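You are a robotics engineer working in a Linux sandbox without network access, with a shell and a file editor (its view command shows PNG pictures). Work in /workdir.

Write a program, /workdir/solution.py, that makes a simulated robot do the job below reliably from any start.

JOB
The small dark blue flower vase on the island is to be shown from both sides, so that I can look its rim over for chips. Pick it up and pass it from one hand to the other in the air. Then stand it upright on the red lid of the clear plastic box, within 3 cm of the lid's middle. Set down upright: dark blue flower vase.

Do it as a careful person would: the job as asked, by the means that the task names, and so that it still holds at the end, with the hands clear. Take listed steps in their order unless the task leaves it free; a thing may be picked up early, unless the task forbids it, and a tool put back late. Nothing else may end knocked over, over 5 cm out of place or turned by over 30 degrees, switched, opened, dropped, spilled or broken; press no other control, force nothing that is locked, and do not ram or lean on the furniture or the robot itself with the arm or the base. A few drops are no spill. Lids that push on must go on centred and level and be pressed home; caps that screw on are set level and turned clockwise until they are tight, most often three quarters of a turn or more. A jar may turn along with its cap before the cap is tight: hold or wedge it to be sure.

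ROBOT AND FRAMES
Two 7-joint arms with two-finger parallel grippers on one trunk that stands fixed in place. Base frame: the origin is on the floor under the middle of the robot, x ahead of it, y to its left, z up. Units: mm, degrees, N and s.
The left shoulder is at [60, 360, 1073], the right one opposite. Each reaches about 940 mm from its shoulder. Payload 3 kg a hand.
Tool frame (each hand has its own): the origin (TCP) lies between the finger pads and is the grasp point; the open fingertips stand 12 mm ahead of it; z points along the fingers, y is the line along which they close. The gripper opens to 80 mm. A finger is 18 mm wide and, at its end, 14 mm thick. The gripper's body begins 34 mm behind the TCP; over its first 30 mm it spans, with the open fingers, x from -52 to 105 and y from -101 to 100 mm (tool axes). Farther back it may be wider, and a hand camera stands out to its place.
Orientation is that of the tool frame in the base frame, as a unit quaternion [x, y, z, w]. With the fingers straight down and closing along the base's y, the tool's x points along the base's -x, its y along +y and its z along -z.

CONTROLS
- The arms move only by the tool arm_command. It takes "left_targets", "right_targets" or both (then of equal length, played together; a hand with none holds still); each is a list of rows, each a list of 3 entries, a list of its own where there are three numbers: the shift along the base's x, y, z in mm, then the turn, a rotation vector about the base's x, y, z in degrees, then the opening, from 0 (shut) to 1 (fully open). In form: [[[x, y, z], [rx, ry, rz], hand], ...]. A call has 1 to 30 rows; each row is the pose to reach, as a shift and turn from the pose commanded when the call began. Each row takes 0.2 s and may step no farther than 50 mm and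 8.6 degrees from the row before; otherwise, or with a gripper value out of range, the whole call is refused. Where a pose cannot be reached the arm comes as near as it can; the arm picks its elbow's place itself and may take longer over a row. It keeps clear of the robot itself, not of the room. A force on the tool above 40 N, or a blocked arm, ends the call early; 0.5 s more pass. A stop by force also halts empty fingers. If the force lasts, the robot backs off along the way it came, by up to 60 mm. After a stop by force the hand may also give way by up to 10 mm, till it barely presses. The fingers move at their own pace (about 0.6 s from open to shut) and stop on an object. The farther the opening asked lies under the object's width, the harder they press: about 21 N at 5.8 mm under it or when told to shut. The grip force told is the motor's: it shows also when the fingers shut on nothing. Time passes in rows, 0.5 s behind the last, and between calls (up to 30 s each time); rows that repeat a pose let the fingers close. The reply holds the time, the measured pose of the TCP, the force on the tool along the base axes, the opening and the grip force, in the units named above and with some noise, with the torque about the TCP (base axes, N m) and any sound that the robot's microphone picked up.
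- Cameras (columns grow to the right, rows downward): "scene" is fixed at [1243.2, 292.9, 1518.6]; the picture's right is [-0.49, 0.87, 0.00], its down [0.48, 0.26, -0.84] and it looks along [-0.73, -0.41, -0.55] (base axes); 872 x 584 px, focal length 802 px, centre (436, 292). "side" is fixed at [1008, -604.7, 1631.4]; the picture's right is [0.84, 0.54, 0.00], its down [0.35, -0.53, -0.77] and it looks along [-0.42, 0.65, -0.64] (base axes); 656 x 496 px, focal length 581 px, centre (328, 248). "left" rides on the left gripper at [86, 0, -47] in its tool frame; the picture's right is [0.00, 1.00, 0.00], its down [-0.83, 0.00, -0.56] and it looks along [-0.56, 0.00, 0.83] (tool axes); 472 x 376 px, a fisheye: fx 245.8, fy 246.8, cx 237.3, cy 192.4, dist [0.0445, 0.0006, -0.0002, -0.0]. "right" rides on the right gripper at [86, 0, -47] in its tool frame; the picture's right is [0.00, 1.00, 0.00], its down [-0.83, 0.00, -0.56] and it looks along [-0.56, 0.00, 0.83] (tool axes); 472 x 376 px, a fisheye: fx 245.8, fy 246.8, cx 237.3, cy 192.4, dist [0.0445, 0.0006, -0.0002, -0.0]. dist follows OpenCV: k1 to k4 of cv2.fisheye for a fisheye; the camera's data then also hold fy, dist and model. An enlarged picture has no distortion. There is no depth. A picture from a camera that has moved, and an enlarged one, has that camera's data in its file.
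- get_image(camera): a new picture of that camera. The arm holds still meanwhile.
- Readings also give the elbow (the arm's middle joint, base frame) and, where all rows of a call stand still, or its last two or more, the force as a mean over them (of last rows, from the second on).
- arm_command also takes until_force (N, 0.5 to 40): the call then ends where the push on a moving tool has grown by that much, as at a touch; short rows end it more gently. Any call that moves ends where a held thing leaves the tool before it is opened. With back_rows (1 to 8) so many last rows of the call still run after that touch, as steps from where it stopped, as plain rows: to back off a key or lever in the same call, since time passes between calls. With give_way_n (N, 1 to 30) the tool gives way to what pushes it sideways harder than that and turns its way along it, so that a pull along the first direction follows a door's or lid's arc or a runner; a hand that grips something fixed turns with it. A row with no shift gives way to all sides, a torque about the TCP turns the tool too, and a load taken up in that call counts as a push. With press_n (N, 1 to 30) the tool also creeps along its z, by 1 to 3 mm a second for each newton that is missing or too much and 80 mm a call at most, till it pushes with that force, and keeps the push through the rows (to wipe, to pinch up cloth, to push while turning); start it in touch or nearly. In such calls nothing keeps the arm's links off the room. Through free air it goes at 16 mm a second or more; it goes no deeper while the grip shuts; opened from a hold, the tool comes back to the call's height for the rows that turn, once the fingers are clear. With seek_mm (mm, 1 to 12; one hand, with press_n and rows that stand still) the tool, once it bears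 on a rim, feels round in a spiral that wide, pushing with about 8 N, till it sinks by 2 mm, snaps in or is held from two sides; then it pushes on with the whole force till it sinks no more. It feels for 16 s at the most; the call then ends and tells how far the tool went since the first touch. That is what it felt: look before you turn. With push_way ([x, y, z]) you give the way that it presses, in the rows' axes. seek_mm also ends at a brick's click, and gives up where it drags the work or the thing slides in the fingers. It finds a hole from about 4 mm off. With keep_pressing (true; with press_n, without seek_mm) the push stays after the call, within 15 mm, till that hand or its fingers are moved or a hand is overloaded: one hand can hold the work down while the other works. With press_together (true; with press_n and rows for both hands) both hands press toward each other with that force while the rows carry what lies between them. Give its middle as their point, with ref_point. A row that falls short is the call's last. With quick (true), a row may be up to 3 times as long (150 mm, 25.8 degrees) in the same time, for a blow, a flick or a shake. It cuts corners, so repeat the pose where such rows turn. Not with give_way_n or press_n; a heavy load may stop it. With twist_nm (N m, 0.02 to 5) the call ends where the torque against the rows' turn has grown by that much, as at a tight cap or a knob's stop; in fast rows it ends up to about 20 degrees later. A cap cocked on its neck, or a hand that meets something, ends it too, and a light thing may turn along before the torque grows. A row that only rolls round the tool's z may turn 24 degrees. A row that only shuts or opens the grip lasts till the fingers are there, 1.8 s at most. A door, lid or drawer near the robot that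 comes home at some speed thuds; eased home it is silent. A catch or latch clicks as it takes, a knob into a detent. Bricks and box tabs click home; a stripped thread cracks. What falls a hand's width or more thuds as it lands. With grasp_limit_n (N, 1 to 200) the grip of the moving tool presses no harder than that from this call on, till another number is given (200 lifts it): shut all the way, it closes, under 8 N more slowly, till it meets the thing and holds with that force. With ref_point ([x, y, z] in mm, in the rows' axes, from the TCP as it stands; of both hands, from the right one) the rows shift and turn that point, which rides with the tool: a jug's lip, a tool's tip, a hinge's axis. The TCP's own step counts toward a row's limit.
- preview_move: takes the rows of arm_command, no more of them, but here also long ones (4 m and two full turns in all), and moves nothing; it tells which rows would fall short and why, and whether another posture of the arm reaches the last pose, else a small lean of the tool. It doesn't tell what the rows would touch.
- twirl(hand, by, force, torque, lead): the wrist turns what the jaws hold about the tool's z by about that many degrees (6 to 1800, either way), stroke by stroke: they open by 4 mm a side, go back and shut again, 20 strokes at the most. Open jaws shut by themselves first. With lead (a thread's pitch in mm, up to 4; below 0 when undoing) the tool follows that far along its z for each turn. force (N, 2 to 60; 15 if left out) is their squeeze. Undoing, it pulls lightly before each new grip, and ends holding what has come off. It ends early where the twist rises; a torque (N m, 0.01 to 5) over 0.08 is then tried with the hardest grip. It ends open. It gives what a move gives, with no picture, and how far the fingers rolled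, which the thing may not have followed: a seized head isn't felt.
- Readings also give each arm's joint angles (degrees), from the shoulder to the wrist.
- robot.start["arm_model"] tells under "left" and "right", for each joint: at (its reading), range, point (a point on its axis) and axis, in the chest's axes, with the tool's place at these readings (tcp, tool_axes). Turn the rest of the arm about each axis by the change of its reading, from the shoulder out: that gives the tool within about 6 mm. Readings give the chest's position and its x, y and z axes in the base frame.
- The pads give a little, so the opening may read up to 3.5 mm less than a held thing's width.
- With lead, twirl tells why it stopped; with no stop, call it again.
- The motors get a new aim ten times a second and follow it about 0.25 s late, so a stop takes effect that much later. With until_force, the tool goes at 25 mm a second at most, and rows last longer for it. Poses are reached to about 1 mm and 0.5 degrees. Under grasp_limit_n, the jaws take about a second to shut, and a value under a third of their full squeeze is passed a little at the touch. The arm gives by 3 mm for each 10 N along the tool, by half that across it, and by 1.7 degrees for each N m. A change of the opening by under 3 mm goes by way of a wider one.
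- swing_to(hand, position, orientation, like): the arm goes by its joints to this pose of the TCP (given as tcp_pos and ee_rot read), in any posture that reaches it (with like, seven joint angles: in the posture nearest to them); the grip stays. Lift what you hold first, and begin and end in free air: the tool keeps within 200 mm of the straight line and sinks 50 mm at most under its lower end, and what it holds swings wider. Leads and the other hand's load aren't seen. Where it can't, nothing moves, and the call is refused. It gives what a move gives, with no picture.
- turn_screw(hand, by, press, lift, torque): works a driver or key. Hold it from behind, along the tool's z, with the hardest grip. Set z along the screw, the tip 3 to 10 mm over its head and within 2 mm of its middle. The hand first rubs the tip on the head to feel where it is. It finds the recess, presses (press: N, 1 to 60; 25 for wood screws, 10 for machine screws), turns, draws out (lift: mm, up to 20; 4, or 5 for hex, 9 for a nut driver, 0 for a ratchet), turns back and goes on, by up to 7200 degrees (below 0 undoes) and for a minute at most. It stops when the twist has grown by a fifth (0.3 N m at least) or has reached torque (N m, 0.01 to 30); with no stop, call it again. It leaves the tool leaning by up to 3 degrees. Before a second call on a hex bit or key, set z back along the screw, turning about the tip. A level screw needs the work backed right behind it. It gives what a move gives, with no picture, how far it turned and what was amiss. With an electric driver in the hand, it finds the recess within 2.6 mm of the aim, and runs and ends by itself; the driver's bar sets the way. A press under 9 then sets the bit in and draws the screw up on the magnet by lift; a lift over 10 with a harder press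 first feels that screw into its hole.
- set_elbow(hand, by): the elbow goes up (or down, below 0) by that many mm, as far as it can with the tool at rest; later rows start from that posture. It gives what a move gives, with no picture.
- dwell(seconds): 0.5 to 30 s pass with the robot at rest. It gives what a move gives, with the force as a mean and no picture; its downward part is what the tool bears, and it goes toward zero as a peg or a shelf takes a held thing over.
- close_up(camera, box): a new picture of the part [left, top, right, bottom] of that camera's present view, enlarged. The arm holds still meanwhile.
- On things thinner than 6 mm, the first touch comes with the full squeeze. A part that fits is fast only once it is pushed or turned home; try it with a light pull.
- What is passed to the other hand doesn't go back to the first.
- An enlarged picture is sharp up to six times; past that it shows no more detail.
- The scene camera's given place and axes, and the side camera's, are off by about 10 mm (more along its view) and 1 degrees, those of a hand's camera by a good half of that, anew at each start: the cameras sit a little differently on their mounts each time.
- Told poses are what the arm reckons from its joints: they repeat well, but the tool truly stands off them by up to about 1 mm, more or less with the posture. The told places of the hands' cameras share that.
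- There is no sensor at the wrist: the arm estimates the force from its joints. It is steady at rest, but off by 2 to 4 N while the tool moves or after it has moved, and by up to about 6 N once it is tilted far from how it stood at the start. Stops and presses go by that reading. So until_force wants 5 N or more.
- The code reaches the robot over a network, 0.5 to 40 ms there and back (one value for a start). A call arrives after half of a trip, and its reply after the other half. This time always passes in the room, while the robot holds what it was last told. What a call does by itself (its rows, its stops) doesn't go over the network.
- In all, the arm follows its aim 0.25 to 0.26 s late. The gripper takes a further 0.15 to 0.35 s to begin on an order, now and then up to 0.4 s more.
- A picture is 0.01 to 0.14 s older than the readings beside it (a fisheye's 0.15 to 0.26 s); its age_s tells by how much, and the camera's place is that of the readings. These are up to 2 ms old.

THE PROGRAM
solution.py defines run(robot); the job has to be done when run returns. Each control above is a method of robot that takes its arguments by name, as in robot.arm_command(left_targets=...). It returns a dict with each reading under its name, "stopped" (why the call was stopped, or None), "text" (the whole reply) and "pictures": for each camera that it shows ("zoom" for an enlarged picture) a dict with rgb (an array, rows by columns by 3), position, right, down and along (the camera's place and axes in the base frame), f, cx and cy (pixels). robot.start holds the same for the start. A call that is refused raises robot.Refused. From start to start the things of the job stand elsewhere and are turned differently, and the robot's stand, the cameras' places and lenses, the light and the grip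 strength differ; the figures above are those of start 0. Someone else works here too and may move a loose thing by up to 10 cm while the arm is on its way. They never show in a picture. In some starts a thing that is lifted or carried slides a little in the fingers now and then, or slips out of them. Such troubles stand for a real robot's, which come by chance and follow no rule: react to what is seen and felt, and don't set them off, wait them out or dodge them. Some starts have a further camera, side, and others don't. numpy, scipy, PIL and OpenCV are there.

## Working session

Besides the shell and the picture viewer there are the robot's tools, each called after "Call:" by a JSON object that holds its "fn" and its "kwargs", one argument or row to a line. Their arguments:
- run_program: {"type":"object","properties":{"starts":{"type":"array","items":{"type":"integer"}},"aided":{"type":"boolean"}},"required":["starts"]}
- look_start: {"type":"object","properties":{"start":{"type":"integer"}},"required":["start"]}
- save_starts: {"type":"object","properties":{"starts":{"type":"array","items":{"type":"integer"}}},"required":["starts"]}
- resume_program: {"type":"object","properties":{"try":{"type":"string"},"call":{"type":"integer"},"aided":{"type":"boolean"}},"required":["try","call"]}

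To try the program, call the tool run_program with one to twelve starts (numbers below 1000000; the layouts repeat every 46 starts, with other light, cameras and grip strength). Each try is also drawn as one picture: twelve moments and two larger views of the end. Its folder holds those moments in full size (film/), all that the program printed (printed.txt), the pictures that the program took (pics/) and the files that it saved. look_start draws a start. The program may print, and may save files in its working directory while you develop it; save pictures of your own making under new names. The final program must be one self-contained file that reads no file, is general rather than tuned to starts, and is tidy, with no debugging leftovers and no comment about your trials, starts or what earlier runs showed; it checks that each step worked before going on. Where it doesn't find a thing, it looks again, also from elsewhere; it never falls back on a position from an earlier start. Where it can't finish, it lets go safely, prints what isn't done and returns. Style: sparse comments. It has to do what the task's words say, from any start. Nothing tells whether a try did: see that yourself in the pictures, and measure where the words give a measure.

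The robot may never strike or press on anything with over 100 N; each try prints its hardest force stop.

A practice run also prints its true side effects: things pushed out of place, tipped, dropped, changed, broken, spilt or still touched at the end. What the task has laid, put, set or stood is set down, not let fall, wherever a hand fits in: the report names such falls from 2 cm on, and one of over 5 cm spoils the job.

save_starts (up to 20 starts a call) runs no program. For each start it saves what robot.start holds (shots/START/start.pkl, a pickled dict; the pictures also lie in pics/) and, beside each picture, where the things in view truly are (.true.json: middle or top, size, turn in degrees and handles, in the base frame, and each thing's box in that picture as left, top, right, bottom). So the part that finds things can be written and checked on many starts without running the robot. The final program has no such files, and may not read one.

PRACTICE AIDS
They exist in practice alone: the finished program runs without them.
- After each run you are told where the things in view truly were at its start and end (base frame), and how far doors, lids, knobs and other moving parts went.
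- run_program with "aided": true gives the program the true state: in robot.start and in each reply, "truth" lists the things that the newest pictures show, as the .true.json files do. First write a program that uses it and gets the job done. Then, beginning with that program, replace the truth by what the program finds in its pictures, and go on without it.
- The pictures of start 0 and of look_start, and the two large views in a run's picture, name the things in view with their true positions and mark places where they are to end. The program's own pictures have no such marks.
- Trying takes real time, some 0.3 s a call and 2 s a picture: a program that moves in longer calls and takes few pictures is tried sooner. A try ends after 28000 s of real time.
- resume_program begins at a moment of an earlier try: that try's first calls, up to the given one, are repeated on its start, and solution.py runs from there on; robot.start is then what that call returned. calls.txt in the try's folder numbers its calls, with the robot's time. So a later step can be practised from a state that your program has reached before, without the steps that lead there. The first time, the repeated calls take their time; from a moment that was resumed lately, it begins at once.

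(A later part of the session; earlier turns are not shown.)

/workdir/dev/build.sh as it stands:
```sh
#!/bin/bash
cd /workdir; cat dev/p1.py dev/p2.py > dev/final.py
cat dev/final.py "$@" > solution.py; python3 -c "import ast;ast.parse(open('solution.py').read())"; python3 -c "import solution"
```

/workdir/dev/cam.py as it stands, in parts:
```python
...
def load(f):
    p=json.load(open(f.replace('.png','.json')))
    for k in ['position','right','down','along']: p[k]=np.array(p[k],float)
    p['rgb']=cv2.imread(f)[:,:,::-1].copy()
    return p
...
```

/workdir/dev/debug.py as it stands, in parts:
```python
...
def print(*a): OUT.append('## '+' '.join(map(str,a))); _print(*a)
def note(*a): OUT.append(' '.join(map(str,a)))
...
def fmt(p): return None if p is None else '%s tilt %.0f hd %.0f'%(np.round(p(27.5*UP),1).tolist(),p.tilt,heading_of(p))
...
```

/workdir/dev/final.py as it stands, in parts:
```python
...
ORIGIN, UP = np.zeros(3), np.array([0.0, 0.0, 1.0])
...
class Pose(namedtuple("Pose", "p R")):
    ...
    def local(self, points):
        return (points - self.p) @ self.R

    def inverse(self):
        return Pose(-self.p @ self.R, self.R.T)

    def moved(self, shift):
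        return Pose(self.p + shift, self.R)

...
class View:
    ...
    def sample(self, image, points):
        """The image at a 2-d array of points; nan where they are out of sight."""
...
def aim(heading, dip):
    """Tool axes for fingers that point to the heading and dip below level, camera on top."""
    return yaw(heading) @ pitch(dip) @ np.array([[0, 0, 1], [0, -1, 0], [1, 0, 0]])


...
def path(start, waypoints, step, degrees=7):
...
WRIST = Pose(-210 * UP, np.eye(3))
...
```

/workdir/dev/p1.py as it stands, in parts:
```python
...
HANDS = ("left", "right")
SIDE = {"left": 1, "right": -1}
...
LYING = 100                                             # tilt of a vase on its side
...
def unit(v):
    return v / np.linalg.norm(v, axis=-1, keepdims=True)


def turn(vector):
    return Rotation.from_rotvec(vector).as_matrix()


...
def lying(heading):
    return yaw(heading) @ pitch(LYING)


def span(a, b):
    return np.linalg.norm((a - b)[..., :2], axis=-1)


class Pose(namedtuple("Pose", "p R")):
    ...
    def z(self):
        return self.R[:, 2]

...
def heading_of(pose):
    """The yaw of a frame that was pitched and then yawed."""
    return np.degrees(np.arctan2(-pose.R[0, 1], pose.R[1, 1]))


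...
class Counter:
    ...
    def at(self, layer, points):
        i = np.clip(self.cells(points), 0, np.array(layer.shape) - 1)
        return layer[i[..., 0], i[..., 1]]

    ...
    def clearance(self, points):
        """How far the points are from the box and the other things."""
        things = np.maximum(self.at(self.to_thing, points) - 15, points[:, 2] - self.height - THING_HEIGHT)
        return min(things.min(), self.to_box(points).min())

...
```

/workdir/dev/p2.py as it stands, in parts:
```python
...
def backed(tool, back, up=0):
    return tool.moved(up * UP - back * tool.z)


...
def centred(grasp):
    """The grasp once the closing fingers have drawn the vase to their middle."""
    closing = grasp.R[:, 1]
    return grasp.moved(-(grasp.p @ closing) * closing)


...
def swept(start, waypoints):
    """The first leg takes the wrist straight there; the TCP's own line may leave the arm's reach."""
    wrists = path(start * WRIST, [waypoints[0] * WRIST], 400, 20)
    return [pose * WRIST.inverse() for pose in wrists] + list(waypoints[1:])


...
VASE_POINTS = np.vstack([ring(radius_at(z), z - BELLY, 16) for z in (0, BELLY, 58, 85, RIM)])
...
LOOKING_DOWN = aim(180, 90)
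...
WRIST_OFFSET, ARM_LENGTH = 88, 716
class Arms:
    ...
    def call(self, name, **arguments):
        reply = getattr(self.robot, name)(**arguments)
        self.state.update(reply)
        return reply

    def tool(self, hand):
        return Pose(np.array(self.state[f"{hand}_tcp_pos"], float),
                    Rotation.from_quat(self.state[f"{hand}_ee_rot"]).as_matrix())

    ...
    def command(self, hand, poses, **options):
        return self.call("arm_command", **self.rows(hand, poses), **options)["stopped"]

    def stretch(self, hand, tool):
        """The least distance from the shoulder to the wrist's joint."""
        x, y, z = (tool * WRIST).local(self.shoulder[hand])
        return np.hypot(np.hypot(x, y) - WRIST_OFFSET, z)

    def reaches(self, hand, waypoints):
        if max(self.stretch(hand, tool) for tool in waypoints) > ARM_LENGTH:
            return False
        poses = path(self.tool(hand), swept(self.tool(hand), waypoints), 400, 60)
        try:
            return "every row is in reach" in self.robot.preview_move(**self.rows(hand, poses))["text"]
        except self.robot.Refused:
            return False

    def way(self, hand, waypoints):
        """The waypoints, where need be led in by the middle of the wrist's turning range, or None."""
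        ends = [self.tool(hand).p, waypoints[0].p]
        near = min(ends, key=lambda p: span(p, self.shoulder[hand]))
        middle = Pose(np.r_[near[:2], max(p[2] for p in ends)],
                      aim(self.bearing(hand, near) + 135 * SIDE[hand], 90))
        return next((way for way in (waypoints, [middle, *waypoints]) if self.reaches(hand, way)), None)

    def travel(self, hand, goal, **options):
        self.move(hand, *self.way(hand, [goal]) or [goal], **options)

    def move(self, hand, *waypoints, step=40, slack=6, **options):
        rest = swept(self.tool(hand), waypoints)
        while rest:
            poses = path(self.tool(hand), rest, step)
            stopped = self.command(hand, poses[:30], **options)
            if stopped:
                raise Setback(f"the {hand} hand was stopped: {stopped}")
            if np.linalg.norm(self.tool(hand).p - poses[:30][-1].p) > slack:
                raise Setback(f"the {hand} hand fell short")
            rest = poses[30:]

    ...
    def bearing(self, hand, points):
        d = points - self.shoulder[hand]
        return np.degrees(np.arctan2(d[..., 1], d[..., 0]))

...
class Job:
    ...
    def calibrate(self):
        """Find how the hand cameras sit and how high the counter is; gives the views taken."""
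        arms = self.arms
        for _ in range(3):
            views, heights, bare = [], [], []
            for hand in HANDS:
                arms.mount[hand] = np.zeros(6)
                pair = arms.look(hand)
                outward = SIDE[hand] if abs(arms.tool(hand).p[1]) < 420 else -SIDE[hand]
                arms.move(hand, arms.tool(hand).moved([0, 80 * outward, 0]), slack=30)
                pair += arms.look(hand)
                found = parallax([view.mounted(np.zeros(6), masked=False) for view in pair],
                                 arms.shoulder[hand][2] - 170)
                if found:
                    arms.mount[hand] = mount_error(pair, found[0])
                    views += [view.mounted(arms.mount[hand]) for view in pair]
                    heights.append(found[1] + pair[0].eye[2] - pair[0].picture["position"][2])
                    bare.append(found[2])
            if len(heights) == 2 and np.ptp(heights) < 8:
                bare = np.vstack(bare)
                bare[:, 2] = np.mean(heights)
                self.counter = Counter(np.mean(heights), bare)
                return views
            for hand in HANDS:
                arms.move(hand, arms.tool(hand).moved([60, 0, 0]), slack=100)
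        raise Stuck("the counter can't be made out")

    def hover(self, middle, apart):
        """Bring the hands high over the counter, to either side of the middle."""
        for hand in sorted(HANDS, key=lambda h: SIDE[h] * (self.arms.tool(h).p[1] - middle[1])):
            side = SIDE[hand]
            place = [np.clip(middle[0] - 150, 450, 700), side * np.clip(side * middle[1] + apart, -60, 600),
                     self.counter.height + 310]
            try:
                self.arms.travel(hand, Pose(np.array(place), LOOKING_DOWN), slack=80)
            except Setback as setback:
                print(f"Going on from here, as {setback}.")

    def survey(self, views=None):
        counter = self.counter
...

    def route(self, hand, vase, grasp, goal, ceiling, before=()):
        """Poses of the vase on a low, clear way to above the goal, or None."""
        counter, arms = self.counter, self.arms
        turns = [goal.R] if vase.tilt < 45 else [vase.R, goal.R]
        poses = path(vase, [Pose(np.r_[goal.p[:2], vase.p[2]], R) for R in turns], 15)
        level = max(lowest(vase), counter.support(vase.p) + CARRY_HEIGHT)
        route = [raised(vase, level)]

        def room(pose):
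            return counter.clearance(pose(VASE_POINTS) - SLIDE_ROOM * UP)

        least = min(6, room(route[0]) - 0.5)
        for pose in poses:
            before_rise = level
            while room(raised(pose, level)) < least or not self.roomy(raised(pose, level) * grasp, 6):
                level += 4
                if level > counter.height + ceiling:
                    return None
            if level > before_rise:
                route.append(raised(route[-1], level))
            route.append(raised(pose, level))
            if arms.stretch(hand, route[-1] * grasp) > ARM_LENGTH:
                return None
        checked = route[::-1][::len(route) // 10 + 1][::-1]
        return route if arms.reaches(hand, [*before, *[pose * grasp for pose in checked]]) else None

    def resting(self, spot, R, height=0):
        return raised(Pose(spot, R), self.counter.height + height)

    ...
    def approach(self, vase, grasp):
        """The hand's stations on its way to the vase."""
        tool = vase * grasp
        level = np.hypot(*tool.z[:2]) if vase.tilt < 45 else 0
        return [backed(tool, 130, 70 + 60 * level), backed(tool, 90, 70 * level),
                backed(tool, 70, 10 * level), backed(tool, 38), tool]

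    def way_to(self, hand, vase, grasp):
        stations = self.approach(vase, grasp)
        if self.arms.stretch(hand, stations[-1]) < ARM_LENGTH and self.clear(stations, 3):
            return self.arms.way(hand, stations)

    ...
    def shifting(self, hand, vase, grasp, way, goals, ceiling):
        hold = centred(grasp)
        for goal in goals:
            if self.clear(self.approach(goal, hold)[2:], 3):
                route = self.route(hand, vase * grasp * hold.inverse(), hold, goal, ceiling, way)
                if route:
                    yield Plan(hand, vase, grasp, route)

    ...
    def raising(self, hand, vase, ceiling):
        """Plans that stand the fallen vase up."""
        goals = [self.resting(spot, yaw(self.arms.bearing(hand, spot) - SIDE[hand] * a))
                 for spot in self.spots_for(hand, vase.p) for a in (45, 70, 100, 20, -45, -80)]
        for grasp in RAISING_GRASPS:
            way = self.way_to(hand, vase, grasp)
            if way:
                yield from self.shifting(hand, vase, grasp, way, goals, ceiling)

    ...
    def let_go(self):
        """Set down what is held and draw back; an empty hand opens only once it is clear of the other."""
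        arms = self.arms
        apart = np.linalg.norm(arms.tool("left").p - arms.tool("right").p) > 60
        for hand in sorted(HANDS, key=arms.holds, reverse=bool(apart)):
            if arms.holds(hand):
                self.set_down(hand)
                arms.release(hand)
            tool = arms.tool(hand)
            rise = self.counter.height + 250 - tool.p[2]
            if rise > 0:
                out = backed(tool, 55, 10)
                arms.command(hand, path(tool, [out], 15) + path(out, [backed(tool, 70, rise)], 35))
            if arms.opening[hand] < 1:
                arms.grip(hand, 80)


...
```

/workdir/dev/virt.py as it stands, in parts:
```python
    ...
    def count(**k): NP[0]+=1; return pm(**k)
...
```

```bash
cd /workdir; cat -n dev/p1.py | sed -n '300,480p'
```

```text
   300	def grain(view, grid):
   301	    level = np.log(np.nan_to_num(view.sample(view.rgb, grid).mean(-1)) + 10)
   302	    return cv2.GaussianBlur(level, (0, 0), 0.8) - cv2.GaussianBlur(level, (0, 0), 5)
   303	
   304	
   305	def parallax(views, height):
   306	    """Camera turn and counter height from the counter's grain in two views a step apart in y."""
   307	    grid = plan_grid(np.r_[(views[0].eye + views[1].eye)[:2] / 2 + [250, 0], height], (350, 400), 2.0)
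   308	    a, b = [grain(view, grid) for view in views]
   309	    pairs = []
   310	    for i, j in product(range(20, a.shape[0] - 20, 12), range(36, a.shape[1] - 36, 12)):
   311	        m = cv2.matchTemplate(b[i - 16:i + 17, j - 32:j + 33], a[i - 12:i + 13, j - 12:j + 13],
   312	                              cv2.TM_CCOEFF_NORMED)
   313	        k, n = np.unravel_index(m.argmax(), m.shape)
   314	        if m[k, n] > 0.7 and 0 < k < 8 and 0 < n < 40:
   315	            shift = np.array([k - 4 + peak(*m[k - 1:k + 2, n]), n - 20 + peak(*m[k, n - 1:n + 2]), 0])
   316	            pairs.append([grid[i, j], grid[i, j] + 2 * shift])
   317	    if len(pairs) < 40:
   318	        return None
   319	    pairs = np.array(pairs)
   320	    shifts = pairs[:, 1, 1] - pairs[:, 0, 1]
   321	    usual = shifts[np.argmax((abs(shifts[:, None] - shifts) < 2).sum(1))]
   322	    pairs = pairs[abs(shifts - usual) < 4]
   323	
   324	    def miss(x):
   325	        hits = []
   326	        for k, view in enumerate(views):
   327	            rays = (pairs[:, k] - view.eye) @ view.R @ (view.R @ turn(x[:3])).T
   328	            hits.append(view.eye + rays * (x[3] - view.eye[2]) / rays[:, 2:])
   329	        return np.r_[(hits[0] - hits[1])[:, :2].ravel() / 0.3, x[:3] / 0.01]
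   330	
   331	    x = least_squares(miss, [0, 0, 0, height], loss="cauchy", x_scale=[0.01, 0.01, 0.01, 5]).x
   332	    return x[:3], x[3], pairs[:, 0]
   333	
   334	
   335	def mount_error(views, camera_turn):
   336	    """Where the camera really sits, from where it sees its own finger pads."""
   337	    error = np.r_[0, 0, 0, camera_turn]
   338	    side = np.arange(-12, 12.1, 1.5)
   339	    shifts = corners(side, side, np.arange(-24, 24.1, 2))
   340	    score = 0
   341	    for view in views:
   342	        points, normals = outline(view.mounted(error, masked=False).eye, pads(view.width), view.tool, 3)
   343	        level = cv2.GaussianBlur(view.tones["bright"], (0, 0), 1.5)
   344	        points = points - (shifts @ view.R.T)[:, None]
   345	        rise = view.sample(level, points + 1.2 * normals) - view.sample(level, points - 1.2 * normals)
   346	        score = score + np.clip(np.nan_to_num(rise), -0.3, 0.6).mean(1)
   347	    error[:3] = shifts[score.argmax()]
   348	    for reach in (2, 1.5, 1, 1):
   349	        rows, wanted = [], []
   350	        for view in views:
   351	            view.mounted(error, masked=False)
   352	            _, normals, offset, trust = match(view, pads(view.width), view.tool, reach, step=1.5)
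   353	            rows.append(-(normals @ view.R) * trust[:, None])
   354	            wanted.append(offset * trust)
   355	        error[:3] += np.linalg.lstsq(np.vstack(rows), np.concatenate(wanted), rcond=None)[0]
   356	    return error
   357	
   358	
   359	class Counter:
   360	    """A plan of the counter top: its extent, the box and whatever else stands on it."""
   361	    CELL = 4
   362	
   363	    def __init__(self, height, bare_points):
   364	        self.height, self.bare_points = height, bare_points
   365	        self.grid = plan_grid(np.array([800, 0, height]), (440, 680), self.CELL)
   366	        self.spots = self.grid[::4, ::4].reshape(-1, 3)
   367	        self.ever_bare = np.zeros(self.grid.shape[:2], bool)
   368	        self.lid = self.to_edge = self.to_thing = None
   369	
   370	    def cells(self, points):
   371	        return np.round((points - self.grid[0, 0])[..., :2] / self.CELL).astype(np.int32)
   372	
   373	    def at(self, layer, points):
   374	        i = np.clip(self.cells(points), 0, np.array(layer.shape) - 1)
   375	        return layer[i[..., 0], i[..., 1]]
   376	
   377	    def distance(self, free):
   378	        return cv2.distanceTransform(np.pad(free, 1).astype(np.uint8), cv2.DIST_L2, 5)[1:-1, 1:-1] * self.CELL
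   379	
   380	    def bare(self, view):
   381	        """Where the view shows the counter's own colour and grain, and where it shows anything."""
   382	        level = view.tones["bright"]
   383	        fine = abs(cv2.GaussianBlur(level, (0, 0), 0.8) - cv2.GaussianBlur(level, (0, 0), 2.5))
   384	        layers = np.dstack([np.log(cv2.GaussianBlur(view.rgb, (0, 0), 2.5) + 8),
   385	                            np.log(cv2.GaussianBlur(fine, (0, 0), 3) + 1e-3)])
   386	        d = view.sample(layers, self.grid) - np.nanmedian(view.sample(layers, self.bare_points[None])[0], 0)
   387	        colour = d[..., :3]
   388	        return ((colour.mean(-1) > -0.4) & (np.ptp(colour, axis=-1) < 0.2) & (d[..., 3] > -0.9),
   389	                np.isfinite(d[..., 0]))
   390	
   391	    def chart_extent(self, views):
   392	        for view in views:
   393	            self.ever_bare |= self.bare(view)[0]
   394	        solid = cv2.morphologyEx(self.ever_bare.astype(np.uint8), cv2.MORPH_OPEN, np.ones((9, 9)))
   395	        self.to_edge = self.distance(cv2.morphologyEx(solid, cv2.MORPH_CLOSE, np.ones((3, 75))))
   396	
   397	    def chart_things(self, views, vase):
   398	        box = self.lid(corners((-84, 84), (-49, 49), (-LID_TOP, 0)))
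   399	        bare, odd = False, False
   400	        for view in views:
   401	            known = np.zeros(self.ever_bare.shape, np.uint8)
   402	            for points in (box, vase(np.vstack(RINGS))):
   403	                rays = points - view.eye
   404	                cells = self.cells(view.eye + rays * (self.height - view.eye[2]) / rays[:, 2:])
   405	                cv2.fillConvexPoly(known, cv2.convexHull(cells[:, ::-1].copy()), 1)
   406	            empty, seen = self.bare(view)
   407	            bare, odd = bare | empty, odd | (seen & (cv2.dilate(known, np.ones((9, 9))) == 0))
   408	        things = (odd & ~bare & (self.to_edge > 30) & (self.to_box(self.grid) > 60)).astype(np.uint8)
   409	        self.to_thing = self.distance(cv2.morphologyEx(things, cv2.MORPH_OPEN, np.ones((5, 5))) == 0)
   410	
   411	    def dark_spots(self, views, tone, height, radius, count):
   412	        """Places that high over the counter that look darker than what is round them at that radius."""
   413	        grid = self.grid[::2, ::2] + height * UP
   414	        total, weight = 0.0, 0.3
   415	        for view in views:
   416	            level = cv2.GaussianBlur(np.exp(view.tones[tone]), (0, 0), 2)
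   417	            level = np.minimum(level / np.nanmedian(view.sample(level, self.bare_points[None])), 1)
   418	            ray = unit(grid - view.eye)
   419	            u = unit(np.cross(ray, UP))
   420	            inner, outer = [np.sort([view.sample(level, grid + a * u + b * np.cross(ray, u))
   421	                                     for a, b, _ in ring(r, 0, 8)], 0) for r in (radius / 3, radius)]
   422	            rise = outer[2:4].mean(0) - inner[:7].mean(0)
   423	            total, weight = total + np.nan_to_num(rise), weight + np.isfinite(rise)
   424	        score = (total / weight * (self.at(self.to_edge, grid) > 15)).astype(np.float32)
   425	        tops = (score == cv2.dilate(score, np.ones((9, 9)))) & (score > 0.05)
   426	        return grid[tops][np.argsort(-score[tops])[:count]]
   427	
   428	    def find_lid(self, views):
   429	        spots = self.dark_spots(views, "pale", LID_TOP - 8, 105, 3)
   430	        return best(search(views, LID, [Pose(spot + 8 * UP, yaw(a)) for a in range(0, 180, 15)],
   431	                           (40, 40, 0), LID_DOUBT) for spot in spots)
   432	
   433	    def find_vase(self, views, near):
   434	        spots = list(self.dark_spots(views, "warm", BELLY, 45, 5))
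   435	        spots += [self.lid(np.array([x, 0, LID_SEAT - LID_TOP + BELLY])) for x in (-40, 40)]
   436	        turns = [np.eye(3)] + [lying(a) for a in range(0, 360, 20)]
   437	        found = [search_vase(views, [Pose(spot, R) for R in turns], (40, 40, 0)) for spot in spots]
   438	        return best((vase, score - max(span(vase.p, near) - 250, 0) / 2000) for vase, score in found)
   439	
   440	    def to_box(self, points):
   441	        d = self.lid.local(points)
   442	        d = np.concatenate([abs(d[..., :2]) - [84, 49], d[..., 2:]], -1)
   443	        return np.linalg.norm(np.maximum(d, 0), axis=-1) + np.minimum(d.max(-1), 0)
   444	
   445	    def clearance(self, points):
   446	        """How far the points are from the box and the other things."""
   447	        things = np.maximum(self.at(self.to_thing, points) - 15, points[:, 2] - self.height - THING_HEIGHT)
   448	        return min(things.min(), self.to_box(points).min())
   449	
   450	    def free_spots(self, point, cost, count):
   451	        """Indices of spots some way apart, with room round them and near the point, the best first."""
   452	        spots = self.spots
   453	        cost = (cost + 0.3 * span(spots, point) + np.maximum(220 - self.at(self.to_edge, spots), 0)
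   454	                + 4 * np.maximum(110 - self.at(self.to_edge, spots), 0)
   455	                + 4 * np.maximum(150 - self.to_box(spots), 0)
   456	                + 4 * np.maximum(120 - self.at(self.to_thing, spots), 0))
   457	        for _ in range(count):
   458	            i = cost.argmin()
   459	            cost[span(spots, spots[i]) < 45] = np.inf
   460	            yield i
   461	
   462	    def follow_lid(self, views):
   463	        lid, score = search(views, LID, [self.lid], (0, 0, 0), LID_DOUBT)
   464	        if score < 0.6:
   465	            guesses = [self.lid.moved(shift) for shift in corners((-80, 0, 80), (-80, 0, 80), [0])]
   466	            moved, better = search(views, LID, guesses, (40, 40, 0), LID_DOUBT)
   467	            if better > score + 0.15:
   468	                lid, score = moved, better
   469	        if score > 0.5:
   470	            self.lid = Pose(np.r_[lid.p[:2], self.height + LID_TOP], yaw(heading_of(lid)))
   471	
   472	    def support(self, point):
   473	        """The height of what lies under the point."""
   474	        on_lid = (abs(self.lid.local(point)[:2]) < LID_HALF).all()
   475	        return self.lid.p[2] - LID_TOP + LID_SEAT if on_lid else self.height
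```

```bash
cd /workdir; cp dev/p2.py dev/p2_v5.py; cp dev/p1.py dev/p1_v5.py; cat > dev/mime.py <<'E'

# ---- development only: mime the recovery of imagined lying vases with empty hands
THING_HEIGHT=125
CASES=10
def joints(arms,h): return np.round(arms.state[f'{h}_joint angles']).astype(int).tolist()
def margin(arms,h):
    r=np.array(arms.robot.start['arm_model'][h]['range']); q=np.array(arms.state[f'{h}_joint angles'])
    return np.minimum(q-r[:,0],r[:,1]-q).min()
def links(arms,h):
    m=arms.robot.start['arm_model'][h]; q=arms.state[f'{h}_joint angles']
    R=np.eye(3); t=np.zeros(3); P=[]
    for i in range(7):
        p=np.array(m['point'][i]); P.append(R@p+t)
        Q=turn(unit(np.array(m['axis'][i]))*np.radians(q[i]-m['at'][i])); t=t+R@(p-Q@p); R=R@Q
    return np.array(P)@np.array(arms.state['chest axes'])+arms.state['chest position']
TR={'low':9999,'stops':[]}
_c2=Arms.call
def call2(self,name,**kw):
    r=_c2(self,name,**kw)
    if name in('arm_command','swing_to'):
        TR['low']=min(TR['low'],*[links(self,h)[4,2] for h in HANDS])
        if r['stopped']: TR['stops'].append(r['stopped'][:70])
        if name=='swing_to': TR['stops'].append('(swing)'); note('  swing',kw['hand'],joints(self,kw['hand']))
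    return r
Arms.call=call2
def do(self):
    self.survey(self.calibrate()); v0=self.vase; c=self.counter; arms=self.arms
    c.to_thing=np.minimum(c.to_thing,np.maximum(span(c.grid,v0.p)-30,0))
    rs=np.random.RandomState(int(abs(arms.robot.start['left_tcp_pos'][0])*10))
    for case in range(CASES):
        while True:
            p=np.array([rs.uniform(680,930),rs.uniform(-380,420),0])
            v=self.resting(p,lying(rs.uniform(-180,180)))
            if c.clearance(v(VASE_POINTS))>45 and c.at(c.to_edge,v.p)>50: break
        self.vase=v; self.passed=rs.rand()<0.35
        TR.update(low=9999,stops=[]); res=[]
        note('CASE',case,fmt(v))
        try:
            for step in range(3):
                if self.vase.tilt<45: break
                plan=self.plan(); h=plan.hand; hold=centred(plan.grasp)
                for k in range(4): arms.travel(h,self.approach(plan.vase,plan.grasp)[k])
                arms.move(h,plan.vase*plan.grasp,step=20,until_force=12)
                for i in range(0,len(plan.route),4): arms.move(h,*[p*hold for p in plan.route[i:i+4]],step=18)
                self.vase=self.resting(*plan.route[-1])
                arms.move(h,self.vase*hold,step=10,until_force=12)
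                t=arms.tool(h); a=(np.degrees(np.arctan2(t.z[1],t.z[0]))-arms.bearing(h,t.p)+180)%360-180
                res.append(f"{h[0]}:{'up' if self.vase.tilt<45 else 'lay'} a{-SIDE[h]*a:.0f} dip{np.degrees(np.arcsin(-t.z[2])):.0f} {joints(arms,h)} m{margin(arms,h):.0f}")
                self.let_go()
                if arms.tool(h).p[2]<c.height+230: res.append('RETREAT-SHORT')
                self.hover(self.vase.p,230)
                res.append(f"-> {joints(arms,h)}")
                if np.linalg.norm(arms.tool(h).R-LOOKING_DOWN)>0.2: res.append('HOVER-SHORT')
            else: res.append('STILL-LYING')
        except (Setback,Stuck) as e:
            res.append('EXC '+str(e)[:80]); self.let_go(); self.hover(self.vase.p,230)
        print('R',case,np.round(v.p[:2]).astype(int).tolist(),'hd %d'%heading_of(v),'P' if self.passed else '-',' '.join(res),'wrist %d'%(TR['low']-c.height),TR['stops'])
        for h in HANDS:
            q=joints(arms,h)
            if abs(q[4])>60 or q[5]<40 or abs(q[0])>110:
                try: _c2(arms,'swing_to',hand=h,position=[560,330*SIDE[h],1230],orientation=[0,1,0,0],like=arms.robot.start[f'{h}_joint angles']); print('   reset',h,q,'->',joints(arms,h),arms.state['stopped'])
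                except arms.robot.Refused as e: print('   reset refused',q,e)
Job.do=do
E
dev/build.sh dev/debug.py dev/mime.py
```

```text
(no output)
```

Call:
{"fn": "run_program", "kwargs": {
  "starts": [203,215,47,48],
  "aided": true
}}

```text
start 203: the program ran to its end; ended at 450 s after 376 calls; force stops 0; side effects: none; picture: runs/055_start203/film.png
truly, at the start (base frame, mm): dark blue bud vase middle [915.0, 100.0, 972.0], turned -90.0 degrees; lid middle [875.0, -150.0, 973.0], turned -90.0 degrees
truly, at the end (base frame, mm): dark blue bud vase middle [915.0, 100.0, 972.0], turned -90.0 degrees; lid middle [875.0, -150.0, 973.0], turned -90.0 degrees; food box middle [875.0, -150.0, 944.0], turned -90.0 degrees; vent key middle [731.0, -552.0, 920.0], slid to -0.0 (shut 0.0, open 2.0)
truly, parts that move: vent key slides from 0 (shut) to 2 (open) mm: -0 at the start, -0 to -0 on the way, -0 at the end; island spoon drawer slides from 0 (shut) to 360 (open) mm: 0 at the start, 0 to 0 on the way, 0 at the end; island utensil drawer slides from 0 (shut) to 360 (open) mm: 0 at the start, 0 to 0 on the way, 0 at the end; downdraft vent slides from 0 (shut) to 200 (open) mm: -0 at the start, -0 to -0 on the way, -0 at the end; island towel drawer slides from 0 (shut) to 360 (open) mm: -0 at the start, -0 to -0 on the way, -0 at the end
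R 0 [705, -138] hd 86 P r:lay a135 dip90 [-5, 36, 4, 83, -3, 60, 93] m26 -> [-27, 11, 5, 82, -1, 87, -22] EXC the right hand fell short wrist 159 []
R 1 [817, 295] hd 179 P EXC the vase is out of safe reach wrist 515 []
   reset right [-136, -47, 150, 28, 23, 108, 29] -> [-3, -11, 6, 107, 1, 83, 3] None
Going on from here, as the right hand fell short.
R 2 [715, -328] hd -76 P EXC the right hand fell short wrist 83 []
   reset right [-87, 99, 103, 120, -64, 30, -209] -> [-2, -11, 5, 108, 1, 83, 3] None
R 3 [756, 388] hd -152 - l:up a45 dip8 [-45, 42, 42, 97, 91, 40, 44] m58 -> [-47, 25, 36, 67, -14, 93, -14] wrist 190 []
R 4 [725, -213] hd -151 - EXC the right hand fell short wrist 117 []
Going on from here, as the left hand fell short.
R 5 [754, 401] hd 93 - EXC the left hand fell short wrist 60 []
   reset left [-76, 99, 92, 110, -88, 20, -208] -> [2, -11, 1, 107, 0, 83, 4] None
   reset right [53, 60, -93, 27, 78, 118, 23] -> [-1, -11, 4, 107, 1, 84, 3] None
R 6 [834, 379] hd -159 - l:up a45 dip8 [-31, 36, 25, 97, 100, 49, 44] m63 -> [-33, 22, 16, 67, -6, 92, -18] wrist 189 []
R 7 [748, 42] hd -78 - l:lay a97 dip75 [17, 44, 8, 71, 10, 68, 75] m44 RETREAT-SHORT -> [2, -6, 8, 103, 1, 83, 10] l:up a45 dip8 [-43, 76, 81, 104, 36, 9, 65] m23 -> [-77, 28, 102, 96, -28, 90, 26] wrist 163 []
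Going on from here, as the left hand fell short.
R 8 [830, 379] hd 51 - l:lay a-101 dip75 [-18, 72, 70, 50, -76, 96, -56] m27 RETREAT-SHORT -> [-65, 30, 72, 76, -28, 94, 2] EXC the left hand was stopped: stopped in row 3 (left hand): the arm was blocked (fo wrist 126 ['stopped in row 3 (left hand): the arm was blocked (forearm on somethin']
   reset left [-55, 51, 75, 79, -164, -33, -94] -> [1, -11, 2, 107, 1, 83, 3] None
Going on from here, as the right hand fell short.
R 9 [727, -281] hd -82 P EXC the right hand fell short wrist 78 []
   reset right [-79, 99, 94, 114, -86, 26, -209] -> [-4, -11, 6, 108, 1, 83, 2] None
Done: the vase went from hand to hand and stands on the lid.

start 215: the program ran to its end; ended at 470 s after 409 calls; force stops 0; side effects: none; picture: runs/055_start215/film.png
truly, at the start (base frame, mm): dark blue bud vase middle [810.0, 182.0, 972.0], turned -90.0 degrees; lid middle [770.0, -68.0, 973.0], turned -90.0 degrees; food box middle [770.0, -68.0, 944.0], turned -90.0 degrees; vent key middle [731.0, -502.0, 920.0], slid to -0.0 (shut 0.0, open 2.0)
truly, at the end (base frame, mm): dark blue bud vase middle [810.0, 182.0, 972.0], turned -90.0 degrees; lid middle [770.0, -68.0, 973.0], turned -90.0 degrees; food box middle [770.0, -68.0, 944.0], turned -90.0 degrees
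truly, parts that move: vent key slides from 0 (shut) to 2 (open) mm: -0 at the start, -0 to -0 on the way, -0 at the end; island utensil drawer slides from 0 (shut) to 360 (open) mm: 0 at the start, 0 to 0 on the way, 0 at the end; island towel drawer slides from 0 (shut) to 360 (open) mm: -0 at the start, -0 to -0 on the way, -0 at the end; island spoon drawer slides from 0 (shut) to 360 (open) mm: 0 at the start, 0 to 0 on the way, 0 at the end; downdraft vent slides from 0 (shut) to 200 (open) mm: -0 at the start, -0 to -0 on the way, -0 at the end
Going on from here, as the left hand fell short.
R 0 [909, 362] hd 28 - l:lay a-118 dip60 [13, 58, -16, 47, -12, 92, -57] m41 RETREAT-SHORT -> [5, 16, -33, 78, 9, 89, -28] EXC the left hand fell short wrist 84 []
   reset left [-82, 99, 104, 114, -64, 31, -209] -> [4, -11, -1, 107, 0, 84, 4] None
Going on from here, as the left hand fell short.
R 1 [778, 393] hd 110 - EXC the left hand fell short wrist 68 []
   reset left [-76, 98, 93, 110, -88, 21, -208] -> [6, -11, -2, 107, 0, 83, 4] None
R 2 [831, 333] hd 161 - l:up a45 dip8 [-16, 34, 10, 97, 105, 55, 45] m59 -> [-20, 19, 1, 70, -1, 91, -19] wrist 187 []
Going on from here, as the right hand fell short.
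R 3 [894, -288] hd -102 - r:lay a34 dip71 [-3, 38, 8, 86, 9, 41, -81] m61 -> [-9, 15, -7, 76, 2, 88, -16] EXC the right hand fell short wrist 69 []
   reset right [-68, 99, 93, 110, -88, 22, -209] -> [2, -11, 1, 107, 0, 84, 3] None
R 4 [827, -323] hd -179 - r:up a45 dip8 [-23, 36, 21, 97, 101, 50, 44] m63 -> [-27, 17, 13, 74, -4, 89, -15] wrist 188 []
R 5 [765, 315] hd -133 P EXC the vase is out of safe reach wrist 515 []
Going on from here, as the right hand fell short.
R 6 [781, -314] hd -29 - r:lay a26 dip90 [-3, 40, 10, 77, -7, 63, -53] m59 -> [-15, 10, -2, 84, 0, 87, -18] EXC the right hand fell short wrist 83 []
   reset right [-77, 99, 104, 114, -64, 31, -209] -> [2, -11, 1, 107, 0, 84, 3] None
R 7 [882, -325] hd -150 P r:up a45 dip8 [-16, 34, 13, 97, 104, 53, 45] m60 -> [-20, 16, 5, 74, -1, 90, -16] wrist 188 []
R 8 [759, -275] hd -143 - r:up a45 dip8 [-23, 30, 19, 104, 104, 53, 42] m60 -> [-28, 10, 12, 83, -2, 87, -16] wrist 192 []
Going on from here, as the left hand fell short.
R 9 [730, 406] hd 5 - l:lay a-70 dip90 [-8, 37, 6, 83, -4, 60, -86] m62 -> [-16, 10, -8, 83, 2, 86, -24] EXC the left hand fell short wrist 84 []
   reset left [-86, 99, 104, 117, -64, 32, -209] -> [5, -11, -2, 107, 0, 83, 4] None
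Done: the vase went from hand to hand and stands on the lid.

start 47: the program ran to its end; ended at 295 s after 257 calls; force stops 0; side effects: none; picture: runs/055_start47/film.png
truly, at the start (base frame, mm): dark blue bud vase middle [860.0, 16.0, 972.0], turned -90.0 degrees; lid middle [820.0, -234.0, 973.0], turned -90.0 degrees; food box middle [820.0, -234.0, 944.0], turned -90.0 degrees
truly, at the end (base frame, mm): dark blue bud vase middle [860.0, 16.0, 972.0], turned -90.0 degrees; lid middle [820.0, -234.0, 973.0], turned -90.0 degrees; food box middle [820.0, -234.0, 944.0], turned -90.0 degrees
truly, parts that move: vent key slides from 0 (shut) to 2 (open) mm: -0 at the start, -0 to -0 on the way, -0 at the end; island utensil drawer slides from 0 (shut) to 360 (open) mm: 0 at the start, 0 to 0 on the way, 0 at the end; island towel drawer slides from 0 (shut) to 360 (open) mm: -0 at the start, -0 to -0 on the way, -0 at the end; island spoon drawer slides from 0 (shut) to 360 (open) mm: 0 at the start, 0 to 0 on the way, 0 at the end
Going on from here, as the left hand fell short.
R 0 [831, 379] hd 5 - l:lay a-102 dip75 [21, 55, -22, 54, 4, 76, -78] m44 RETREAT-SHORT -> [11, 16, -31, 77, 8, 89, -19] EXC the left hand fell short wrist 59 []
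   reset left [-67, 99, 92, 110, -87, 22, -209] -> [13, -11, -8, 107, -2, 84, 5] None
R 1 [817, 307] hd -134 P EXC the vase is out of safe reach wrist 515 []
R 2 [704, 308] hd -1 P EXC the vase is out of safe reach wrist 515 []
R 3 [861, 229] hd -175 - l:up a45 dip8 [-14, 36, 16, 96, 102, 52, 45] m62 -> [-18, 13, 8, 79, -2, 88, -10] wrist 188 []
R 4 [773, 220] hd -30 P EXC the vase is out of safe reach wrist 516 []
R 5 [801, 343] hd -28 P EXC the vase is out of safe reach wrist 515 []
R 6 [712, 253] hd -107 P r:up a45 dip8 [0, 38, 29, 95, 97, 46, 44] m60 -> [-7, -5, 26, 101, 2, 84, 19] wrist 188 []
R 7 [803, 264] hd 147 - l:up a45 dip8 [-26, 35, 29, 100, 99, 47, 42] m64 -> [-31, 11, 21, 82, -4, 87, -10] wrist 191 []
R 8 [796, 266] hd -154 - l:up a45 dip8 [-59, 75, 81, 105, 36, 10, 64] m24 -> [-73, 35, 86, 81, -35, 95, 8] wrist 164 []
R 9 [760, 246] hd 142 - l:up a45 dip8 [-58, 80, 82, 105, 22, 8, 75] m19 -> [-73, 40, 91, 81, -40, 98, 13] wrist 148 []
Done: the vase went from hand to hand and stands on the lid.

start 48: the program ran to its end; ended at 272 s after 404 calls; force stops 0; side effects: none; picture: runs/055_start48/film.png
truly, at the start (base frame, mm): dark blue bud vase middle [860.0, -10.0, 972.0], turned -90.0 degrees; lid middle [820.0, -260.0, 973.0], turned -90.0 degrees; food box middle [820.0, -260.0, 944.0], turned -90.0 degrees
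truly, at the end (base frame, mm): dark blue bud vase middle [860.0, -10.0, 972.0], turned -90.0 degrees; lid middle [820.0, -260.0, 973.0], turned -90.0 degrees; food box middle [820.0, -260.0, 944.0], turned -90.0 degrees
truly, parts that move: vent key slides from 0 (shut) to 2 (open) mm: -0 at the start, -0 to -0 on the way, -0 at the end; island utensil drawer slides from 0 (shut) to 360 (open) mm: 0 at the start, 0 to 0 on the way, 0 at the end; island towel drawer slides from 0 (shut) to 360 (open) mm: -0 at the start, -0 to -0 on the way, -0 at the end; island spoon drawer slides from 0 (shut) to 360 (open) mm: 0 at the start, 0 to 0 on the way, 0 at the end
R 0 [924, 317] hd -36 - EXC the vase is out of safe reach wrist 516 []
R 1 [867, 340] hd -117 - l:up a45 dip8 [-33, 40, 32, 93, 95, 45, 45] m59 -> [-37, 24, 26, 64, -10, 93, -14] wrist 187 []
R 2 [930, 251] hd -96 P EXC the vase is out of safe reach wrist 515 []
R 3 [837, 413] hd 113 P EXC the vase is out of safe reach wrist 516 []
R 4 [877, 344] hd -21 P EXC the vase is out of safe reach wrist 514 []
R 5 [797, 276] hd 36 - l:lay a174 dip90 [-7, 51, 22, 61, -18, 71, -40] m48 RETREAT-SHORT -> [-17, 14, 4, 77, -1, 89, -14] l:up a70 dip8 [-20, 47, 16, 78, 76, 75, 58] m52 -> [-22, 14, 10, 77, -3, 89, -12] wrist 172 []
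R 6 [737, 352] hd -167 - l:up a45 dip8 [-52, 49, 57, 97, 82, 32, 43] m50 -> [-57, 28, 54, 68, -22, 94, -9] wrist 188 []
R 7 [915, 403] hd 171 - l:up a45 dip8 [-66, 71, 78, 101, 45, 12, 59] m28 -> [-65, 39, 73, 65, -37, 100, -4] wrist 171 []
R 8 [779, 109] hd -157 - l:up a45 dip8 [-137, -42, 135, 100, 126, 76, 54] m27 -> [-118, -10, 111, 91, 9, 86, -7] wrist 175 []
   reset left [-118, -10, 111, 91, 9, 86, -7] -> [4, -11, 0, 108, 0, 83, 4] None
R 9 [886, 403] hd -179 - l:up a46 dip8 [-23, 34, 12, 97, 104, 54, 45] m60 -> [-24, 21, 4, 67, -2, 92, -21] wrist 186 []
Done: the vase went from hand to hand and stands on the lid.
```

```bash
cd /workdir; dev/build.sh; cat > dev/t12.py <<'E'
import pickle,glob,sys,numpy as np
sys.path.insert(0,'dev')
from final import *
rows=[]
for f in sorted(glob.glob('runs/0[235]*/log.pkl'))[::3]:
    try: L=pickle.load(open(f,'rb'))['log']
    except Exception: continue
    for name,h,pic,st in L:
        tool=Pose(np.array(st[f'{h}_tcp_pos']),Rotation.from_quat(st[f'{h}_ee_rot']).as_matrix())
        sh=np.array(st['chest position'])+np.array([60,360*SIDE[h],0])@np.array(st['chest axes'])
        w=tool*WRIST
        x,y,z=w.local(sh); L_=np.hypot(np.hypot(x,y)-88,z)
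        d=w.p-sh
        gam=np.degrees(np.arccos(np.clip((L_**2+393**2-327**2)/(2*L_*393),-1,1)))
        dip=gam-np.degrees(np.arctan2(d[2],np.hypot(*d[:2])))+12
        F=aim(np.degrees(np.arctan2(d[1],d[0])),dip)
        a,b,c=Rotation.from_matrix(F.T@tool.R).as_euler('ZYZ',degrees=True)
        q=st[f'{h}_joint angles']
        rows.append((h,name,*np.round([a,b,c]),*q[4:],st[f'{h}_elbow'][2]))
import random; random.seed(1)
for r in random.sample(rows,40): print(*r)
pickle.dump(rows,open('dev/rows.pkl','wb'))
E
python3 dev/t12.py
```

```text
right sense_held -68.0 54.0 49.0 107.2 45.6 55.6 1236.8
left track 62.0 58.0 -35.0 -85.2 -3.3 -180.1 1106.0
right survey 180.0 78.0 -2.0 0.3 83.0 -2.4 1397.9
left track 78.0 63.0 -49.0 101.5 58.3 58.3 1360.1
left sense_held 100.0 90.0 -51.0 81.4 92.6 57.4 1271.0
left calibrate 180.0 90.0 -4.0 0.0 94.5 4.3 1391.0
right calibrate 180.0 78.0 10.0 1.7 84.3 8.4 1397.0
left calibrate 180.0 83.0 -26.0 0.4 88.8 25.3 1399.1
right sense_held -76.0 65.0 50.0 97.4 55.8 56.8 1254.8
left calibrate 180.0 89.0 1.0 -0.7 95.7 -0.1 1386.1
left sense_held 87.0 73.0 -51.0 89.5 68.5 58.2 1246.9
right sense_held -87.0 76.0 56.0 87.2 70.6 61.8 1236.0
left sense_held 106.0 103.0 -59.0 78.7 108.5 64.2 1272.1
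left track 79.0 60.0 -56.0 98.3 54.4 63.9 1314.9
left sense_held 93.0 78.0 -61.0 88.6 77.6 67.5 1269.9
left track 67.0 68.0 -29.0 112.7 62.5 39.6 1353.1
right calibrate 180.0 76.0 14.0 1.4 81.4 13.0 1398.9
left track 49.0 54.0 -28.0 128.8 44.0 35.6 1328.1
left track 72.0 62.0 -43.0 107.7 58.2 52.1 1332.9
right sense_held -77.0 67.0 46.0 95.8 55.8 53.2 1303.0
right calibrate -180.0 75.0 31.0 2.5 79.9 28.6 1398.9
left sense_held 96.0 85.0 -59.0 83.9 85.1 64.8 1225.9
right calibrate -180.0 91.0 31.0 0.4 95.5 30.3 1394.0
left survey 180.0 80.0 -11.0 0.1 84.4 10.8 1387.1
left track 72.0 64.0 -40.0 107.5 58.6 50.0 1357.9
right sense_held -67.0 51.0 50.0 107.6 42.3 56.5 1236.1
left track 162.0 86.0 93.0 22.8 89.2 -94.3 1260.9
right sense_held -76.0 64.0 52.0 97.6 55.9 57.9 1259.1
right sense_held -76.0 59.0 55.0 95.4 50.2 60.7 1198.0
left survey -180.0 78.0 15.0 -1.4 83.3 -14.5 1397.9
left calibrate 180.0 90.0 -31.0 1.9 95.2 28.9 1398.9
right sense_held -81.0 65.0 59.0 94.3 57.4 66.7 1332.8
left sense_held 98.0 86.0 -44.0 83.5 88.3 52.0 1319.9
right survey -180.0 84.0 -10.0 1.6 87.6 -10.6 1366.0
left track 55.0 58.0 -29.0 -87.8 -14.7 -175.3 1099.2
left calibrate 180.0 83.0 3.0 -0.3 87.4 -2.2 1398.1
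right calibrate 180.0 82.0 11.0 0.1 86.6 11.3 1389.9
right survey -180.0 79.0 18.0 1.6 83.7 16.9 1395.1
left track 73.0 69.0 -32.0 106.1 62.9 43.9 1389.9
left track 78.0 62.0 -52.0 99.0 55.3 59.9 1343.0
```

```bash
cd /workdir; python3 - <<'E'
p='dev/p2.py'; s=open(p).read()
def rep(a,b):
    global s
    assert s.count(a)==1,(s.count(a),a)
    s=s.replace(a,b)
rep('''    def reaches(self, hand, waypoints):
        if max(self.stretch(hand, tool) for tool in waypoints) > ARM_LENGTH:
            return False
        poses = path(self.tool(hand), swept(self.tool(hand), waypoints), 400, 60)
        try:
''','''    def drawn_in(self, hand, tool):
        while self.stretch(hand, tool) > ARM_LENGTH - 15:
            tool = tool.moved(unit(self.shoulder[hand] - tool.p) * [5, 5, 0])
        return tool

    def at_ease(self, hand, tool):
        """Whether, with the elbow up, the wrist keeps off its stops and its dead point."""
        wrist, shoulder = (tool * WRIST).p, self.shoulder[hand]
        rise = np.arctan2(wrist[2] - shoulder[2], span(wrist, shoulder))
        dip = np.degrees(np.arccos(min(self.stretch(hand, tool) / ARM_LENGTH, 1)) - rise) + 8
        forearm = aim(self.bearing(hand, wrist), dip)
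        roll, bend, twist = Rotation.from_matrix(forearm.T @ tool.R).as_euler("ZYZ", degrees=True)
        return abs(roll) > 30 and bend > 25 and abs((SIDE[hand] * twist - 45) % 360 - 180) > 24

    def reaches(self, hand, waypoints):
        now = self.tool(hand)
        if (max(self.stretch(hand, tool) for tool in waypoints) > ARM_LENGTH
                or not all(self.at_ease(hand, tool) for tool in path(now, swept(now, waypoints), 400, 10))):
            return False
        poses = path(now, swept(now, waypoints), 400, 60)
        try:
''')
rep('''    def move(self, hand, *waypoints''','''    def unwind(self, hand, goal):
        """Swing the arm back to its first posture if it is far from that."""
        first = self.robot.start[f"{hand}_joint angles"]
        if abs(np.subtract(self.state[f"{hand}_joint angles"], first)).max() > 90:
            with suppress(self.robot.Refused):
                self.call("swing_to", hand=hand, position=goal.p.tolist(), like=first,
                          orientation=Rotation.from_matrix(goal.R).as_quat().tolist())

    def move(self, hand, *waypoints''')
rep('''        for hand in sorted(HANDS, key=lambda h: SIDE[h] * (self.arms.tool(h).p[1] - middle[1])):
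            side = SIDE[hand]
''','''        arms = self.arms
        for hand in sorted(HANDS, key=lambda h: SIDE[h] * (arms.tool(h).p[1] - middle[1])):
            side = SIDE[hand]
''')
rep('''            try:
                self.arms.travel(hand, Pose(np.array(place), LOOKING_DOWN), slack=80)
            except Setback as setback:
                print(f"Going on from here, as {setback}.")
''','''            goal = arms.drawn_in(hand, Pose(np.array(place), LOOKING_DOWN))
            try:
                arms.move(hand, *arms.way(hand, [goal]) or [arms.tool(hand)], slack=80)
            except Setback as setback:
                print(f"Going on from here, as {setback}.")
            if arms.tool(hand).p[2] > self.counter.height + 230:
                arms.unwind(hand, goal)
''')
rep('''goal, ceiling, before=()):''','''goal, ceiling, before=(), after=()):''')
rep('''        checked = route[::-1][::len(route) // 10 + 1][::-1]
        return route if arms.reaches(hand, [*before, *[pose * grasp for pose in checked]]) else None
''','''        checked = [pose * grasp for pose in route[::-1][::len(route) // 10 + 1][::-1]]
        return route if arms.reaches(hand, [*before, *checked, *after]) else None
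''')
rep('''    def way_to(self''','''    def retreat(self, hand, tool):
        back = backed(tool, 70)
        high = back.moved(max(self.counter.height + 260 - back.p[2], 0) * UP)
        return [backed(tool, 55, 10), self.arms.drawn_in(hand, high)]

    def way_to(self''')
rep('''                route = self.route(hand, vase * grasp * hold.inverse(), hold, goal, ceiling, way)
''','''                after = [goal * hold, *self.retreat(hand, goal * hold)]
                route = self.route(hand, vase * grasp * hold.inverse(), hold, goal, ceiling, way, after)
''')
rep("for a in (45, 70, 100, 20, -45, -80)]","for a in (45, -45, 70, -70, 100, -100)]")
rep('''            rise = self.counter.height + 250 - tool.p[2]
            if rise > 0:
                out = backed(tool, 55, 10)
                arms.command(hand, path(tool, [out], 15) + path(out, [backed(tool, 70, rise)], 35))
''','''            if tool.p[2] < self.counter.height + 250:
                out, high = self.retreat(hand, tool)
                arms.command(hand, path(tool, [out], 15) + path(out, [high], 35))
''')
open(p,'w').write(s)
E
python3 - <<'E'
import pickle,numpy as np
R=pickle.load(open('/workdir/dev/rows.pkl','rb'))
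A=np.array([r[2:] for r in R if r[6]>20],float)
print(len(A),np.percentile(abs(A[:,0]),[0,0.5,2,10]),np.percentile(A[:,1],[0,.5,2,10]))
E
sed -i 's/P=rs.rand()<0.35//; s/self.passed=rs.rand()<0.35/self.passed=rs.rand()<0.5 and p[1]<150/' dev/mime.py; dev/build.sh dev/debug.py dev/mime.py
```

```text
608 [47.    49.105 60.    68.   ] [42.    45.105 51.    58.   ]
```

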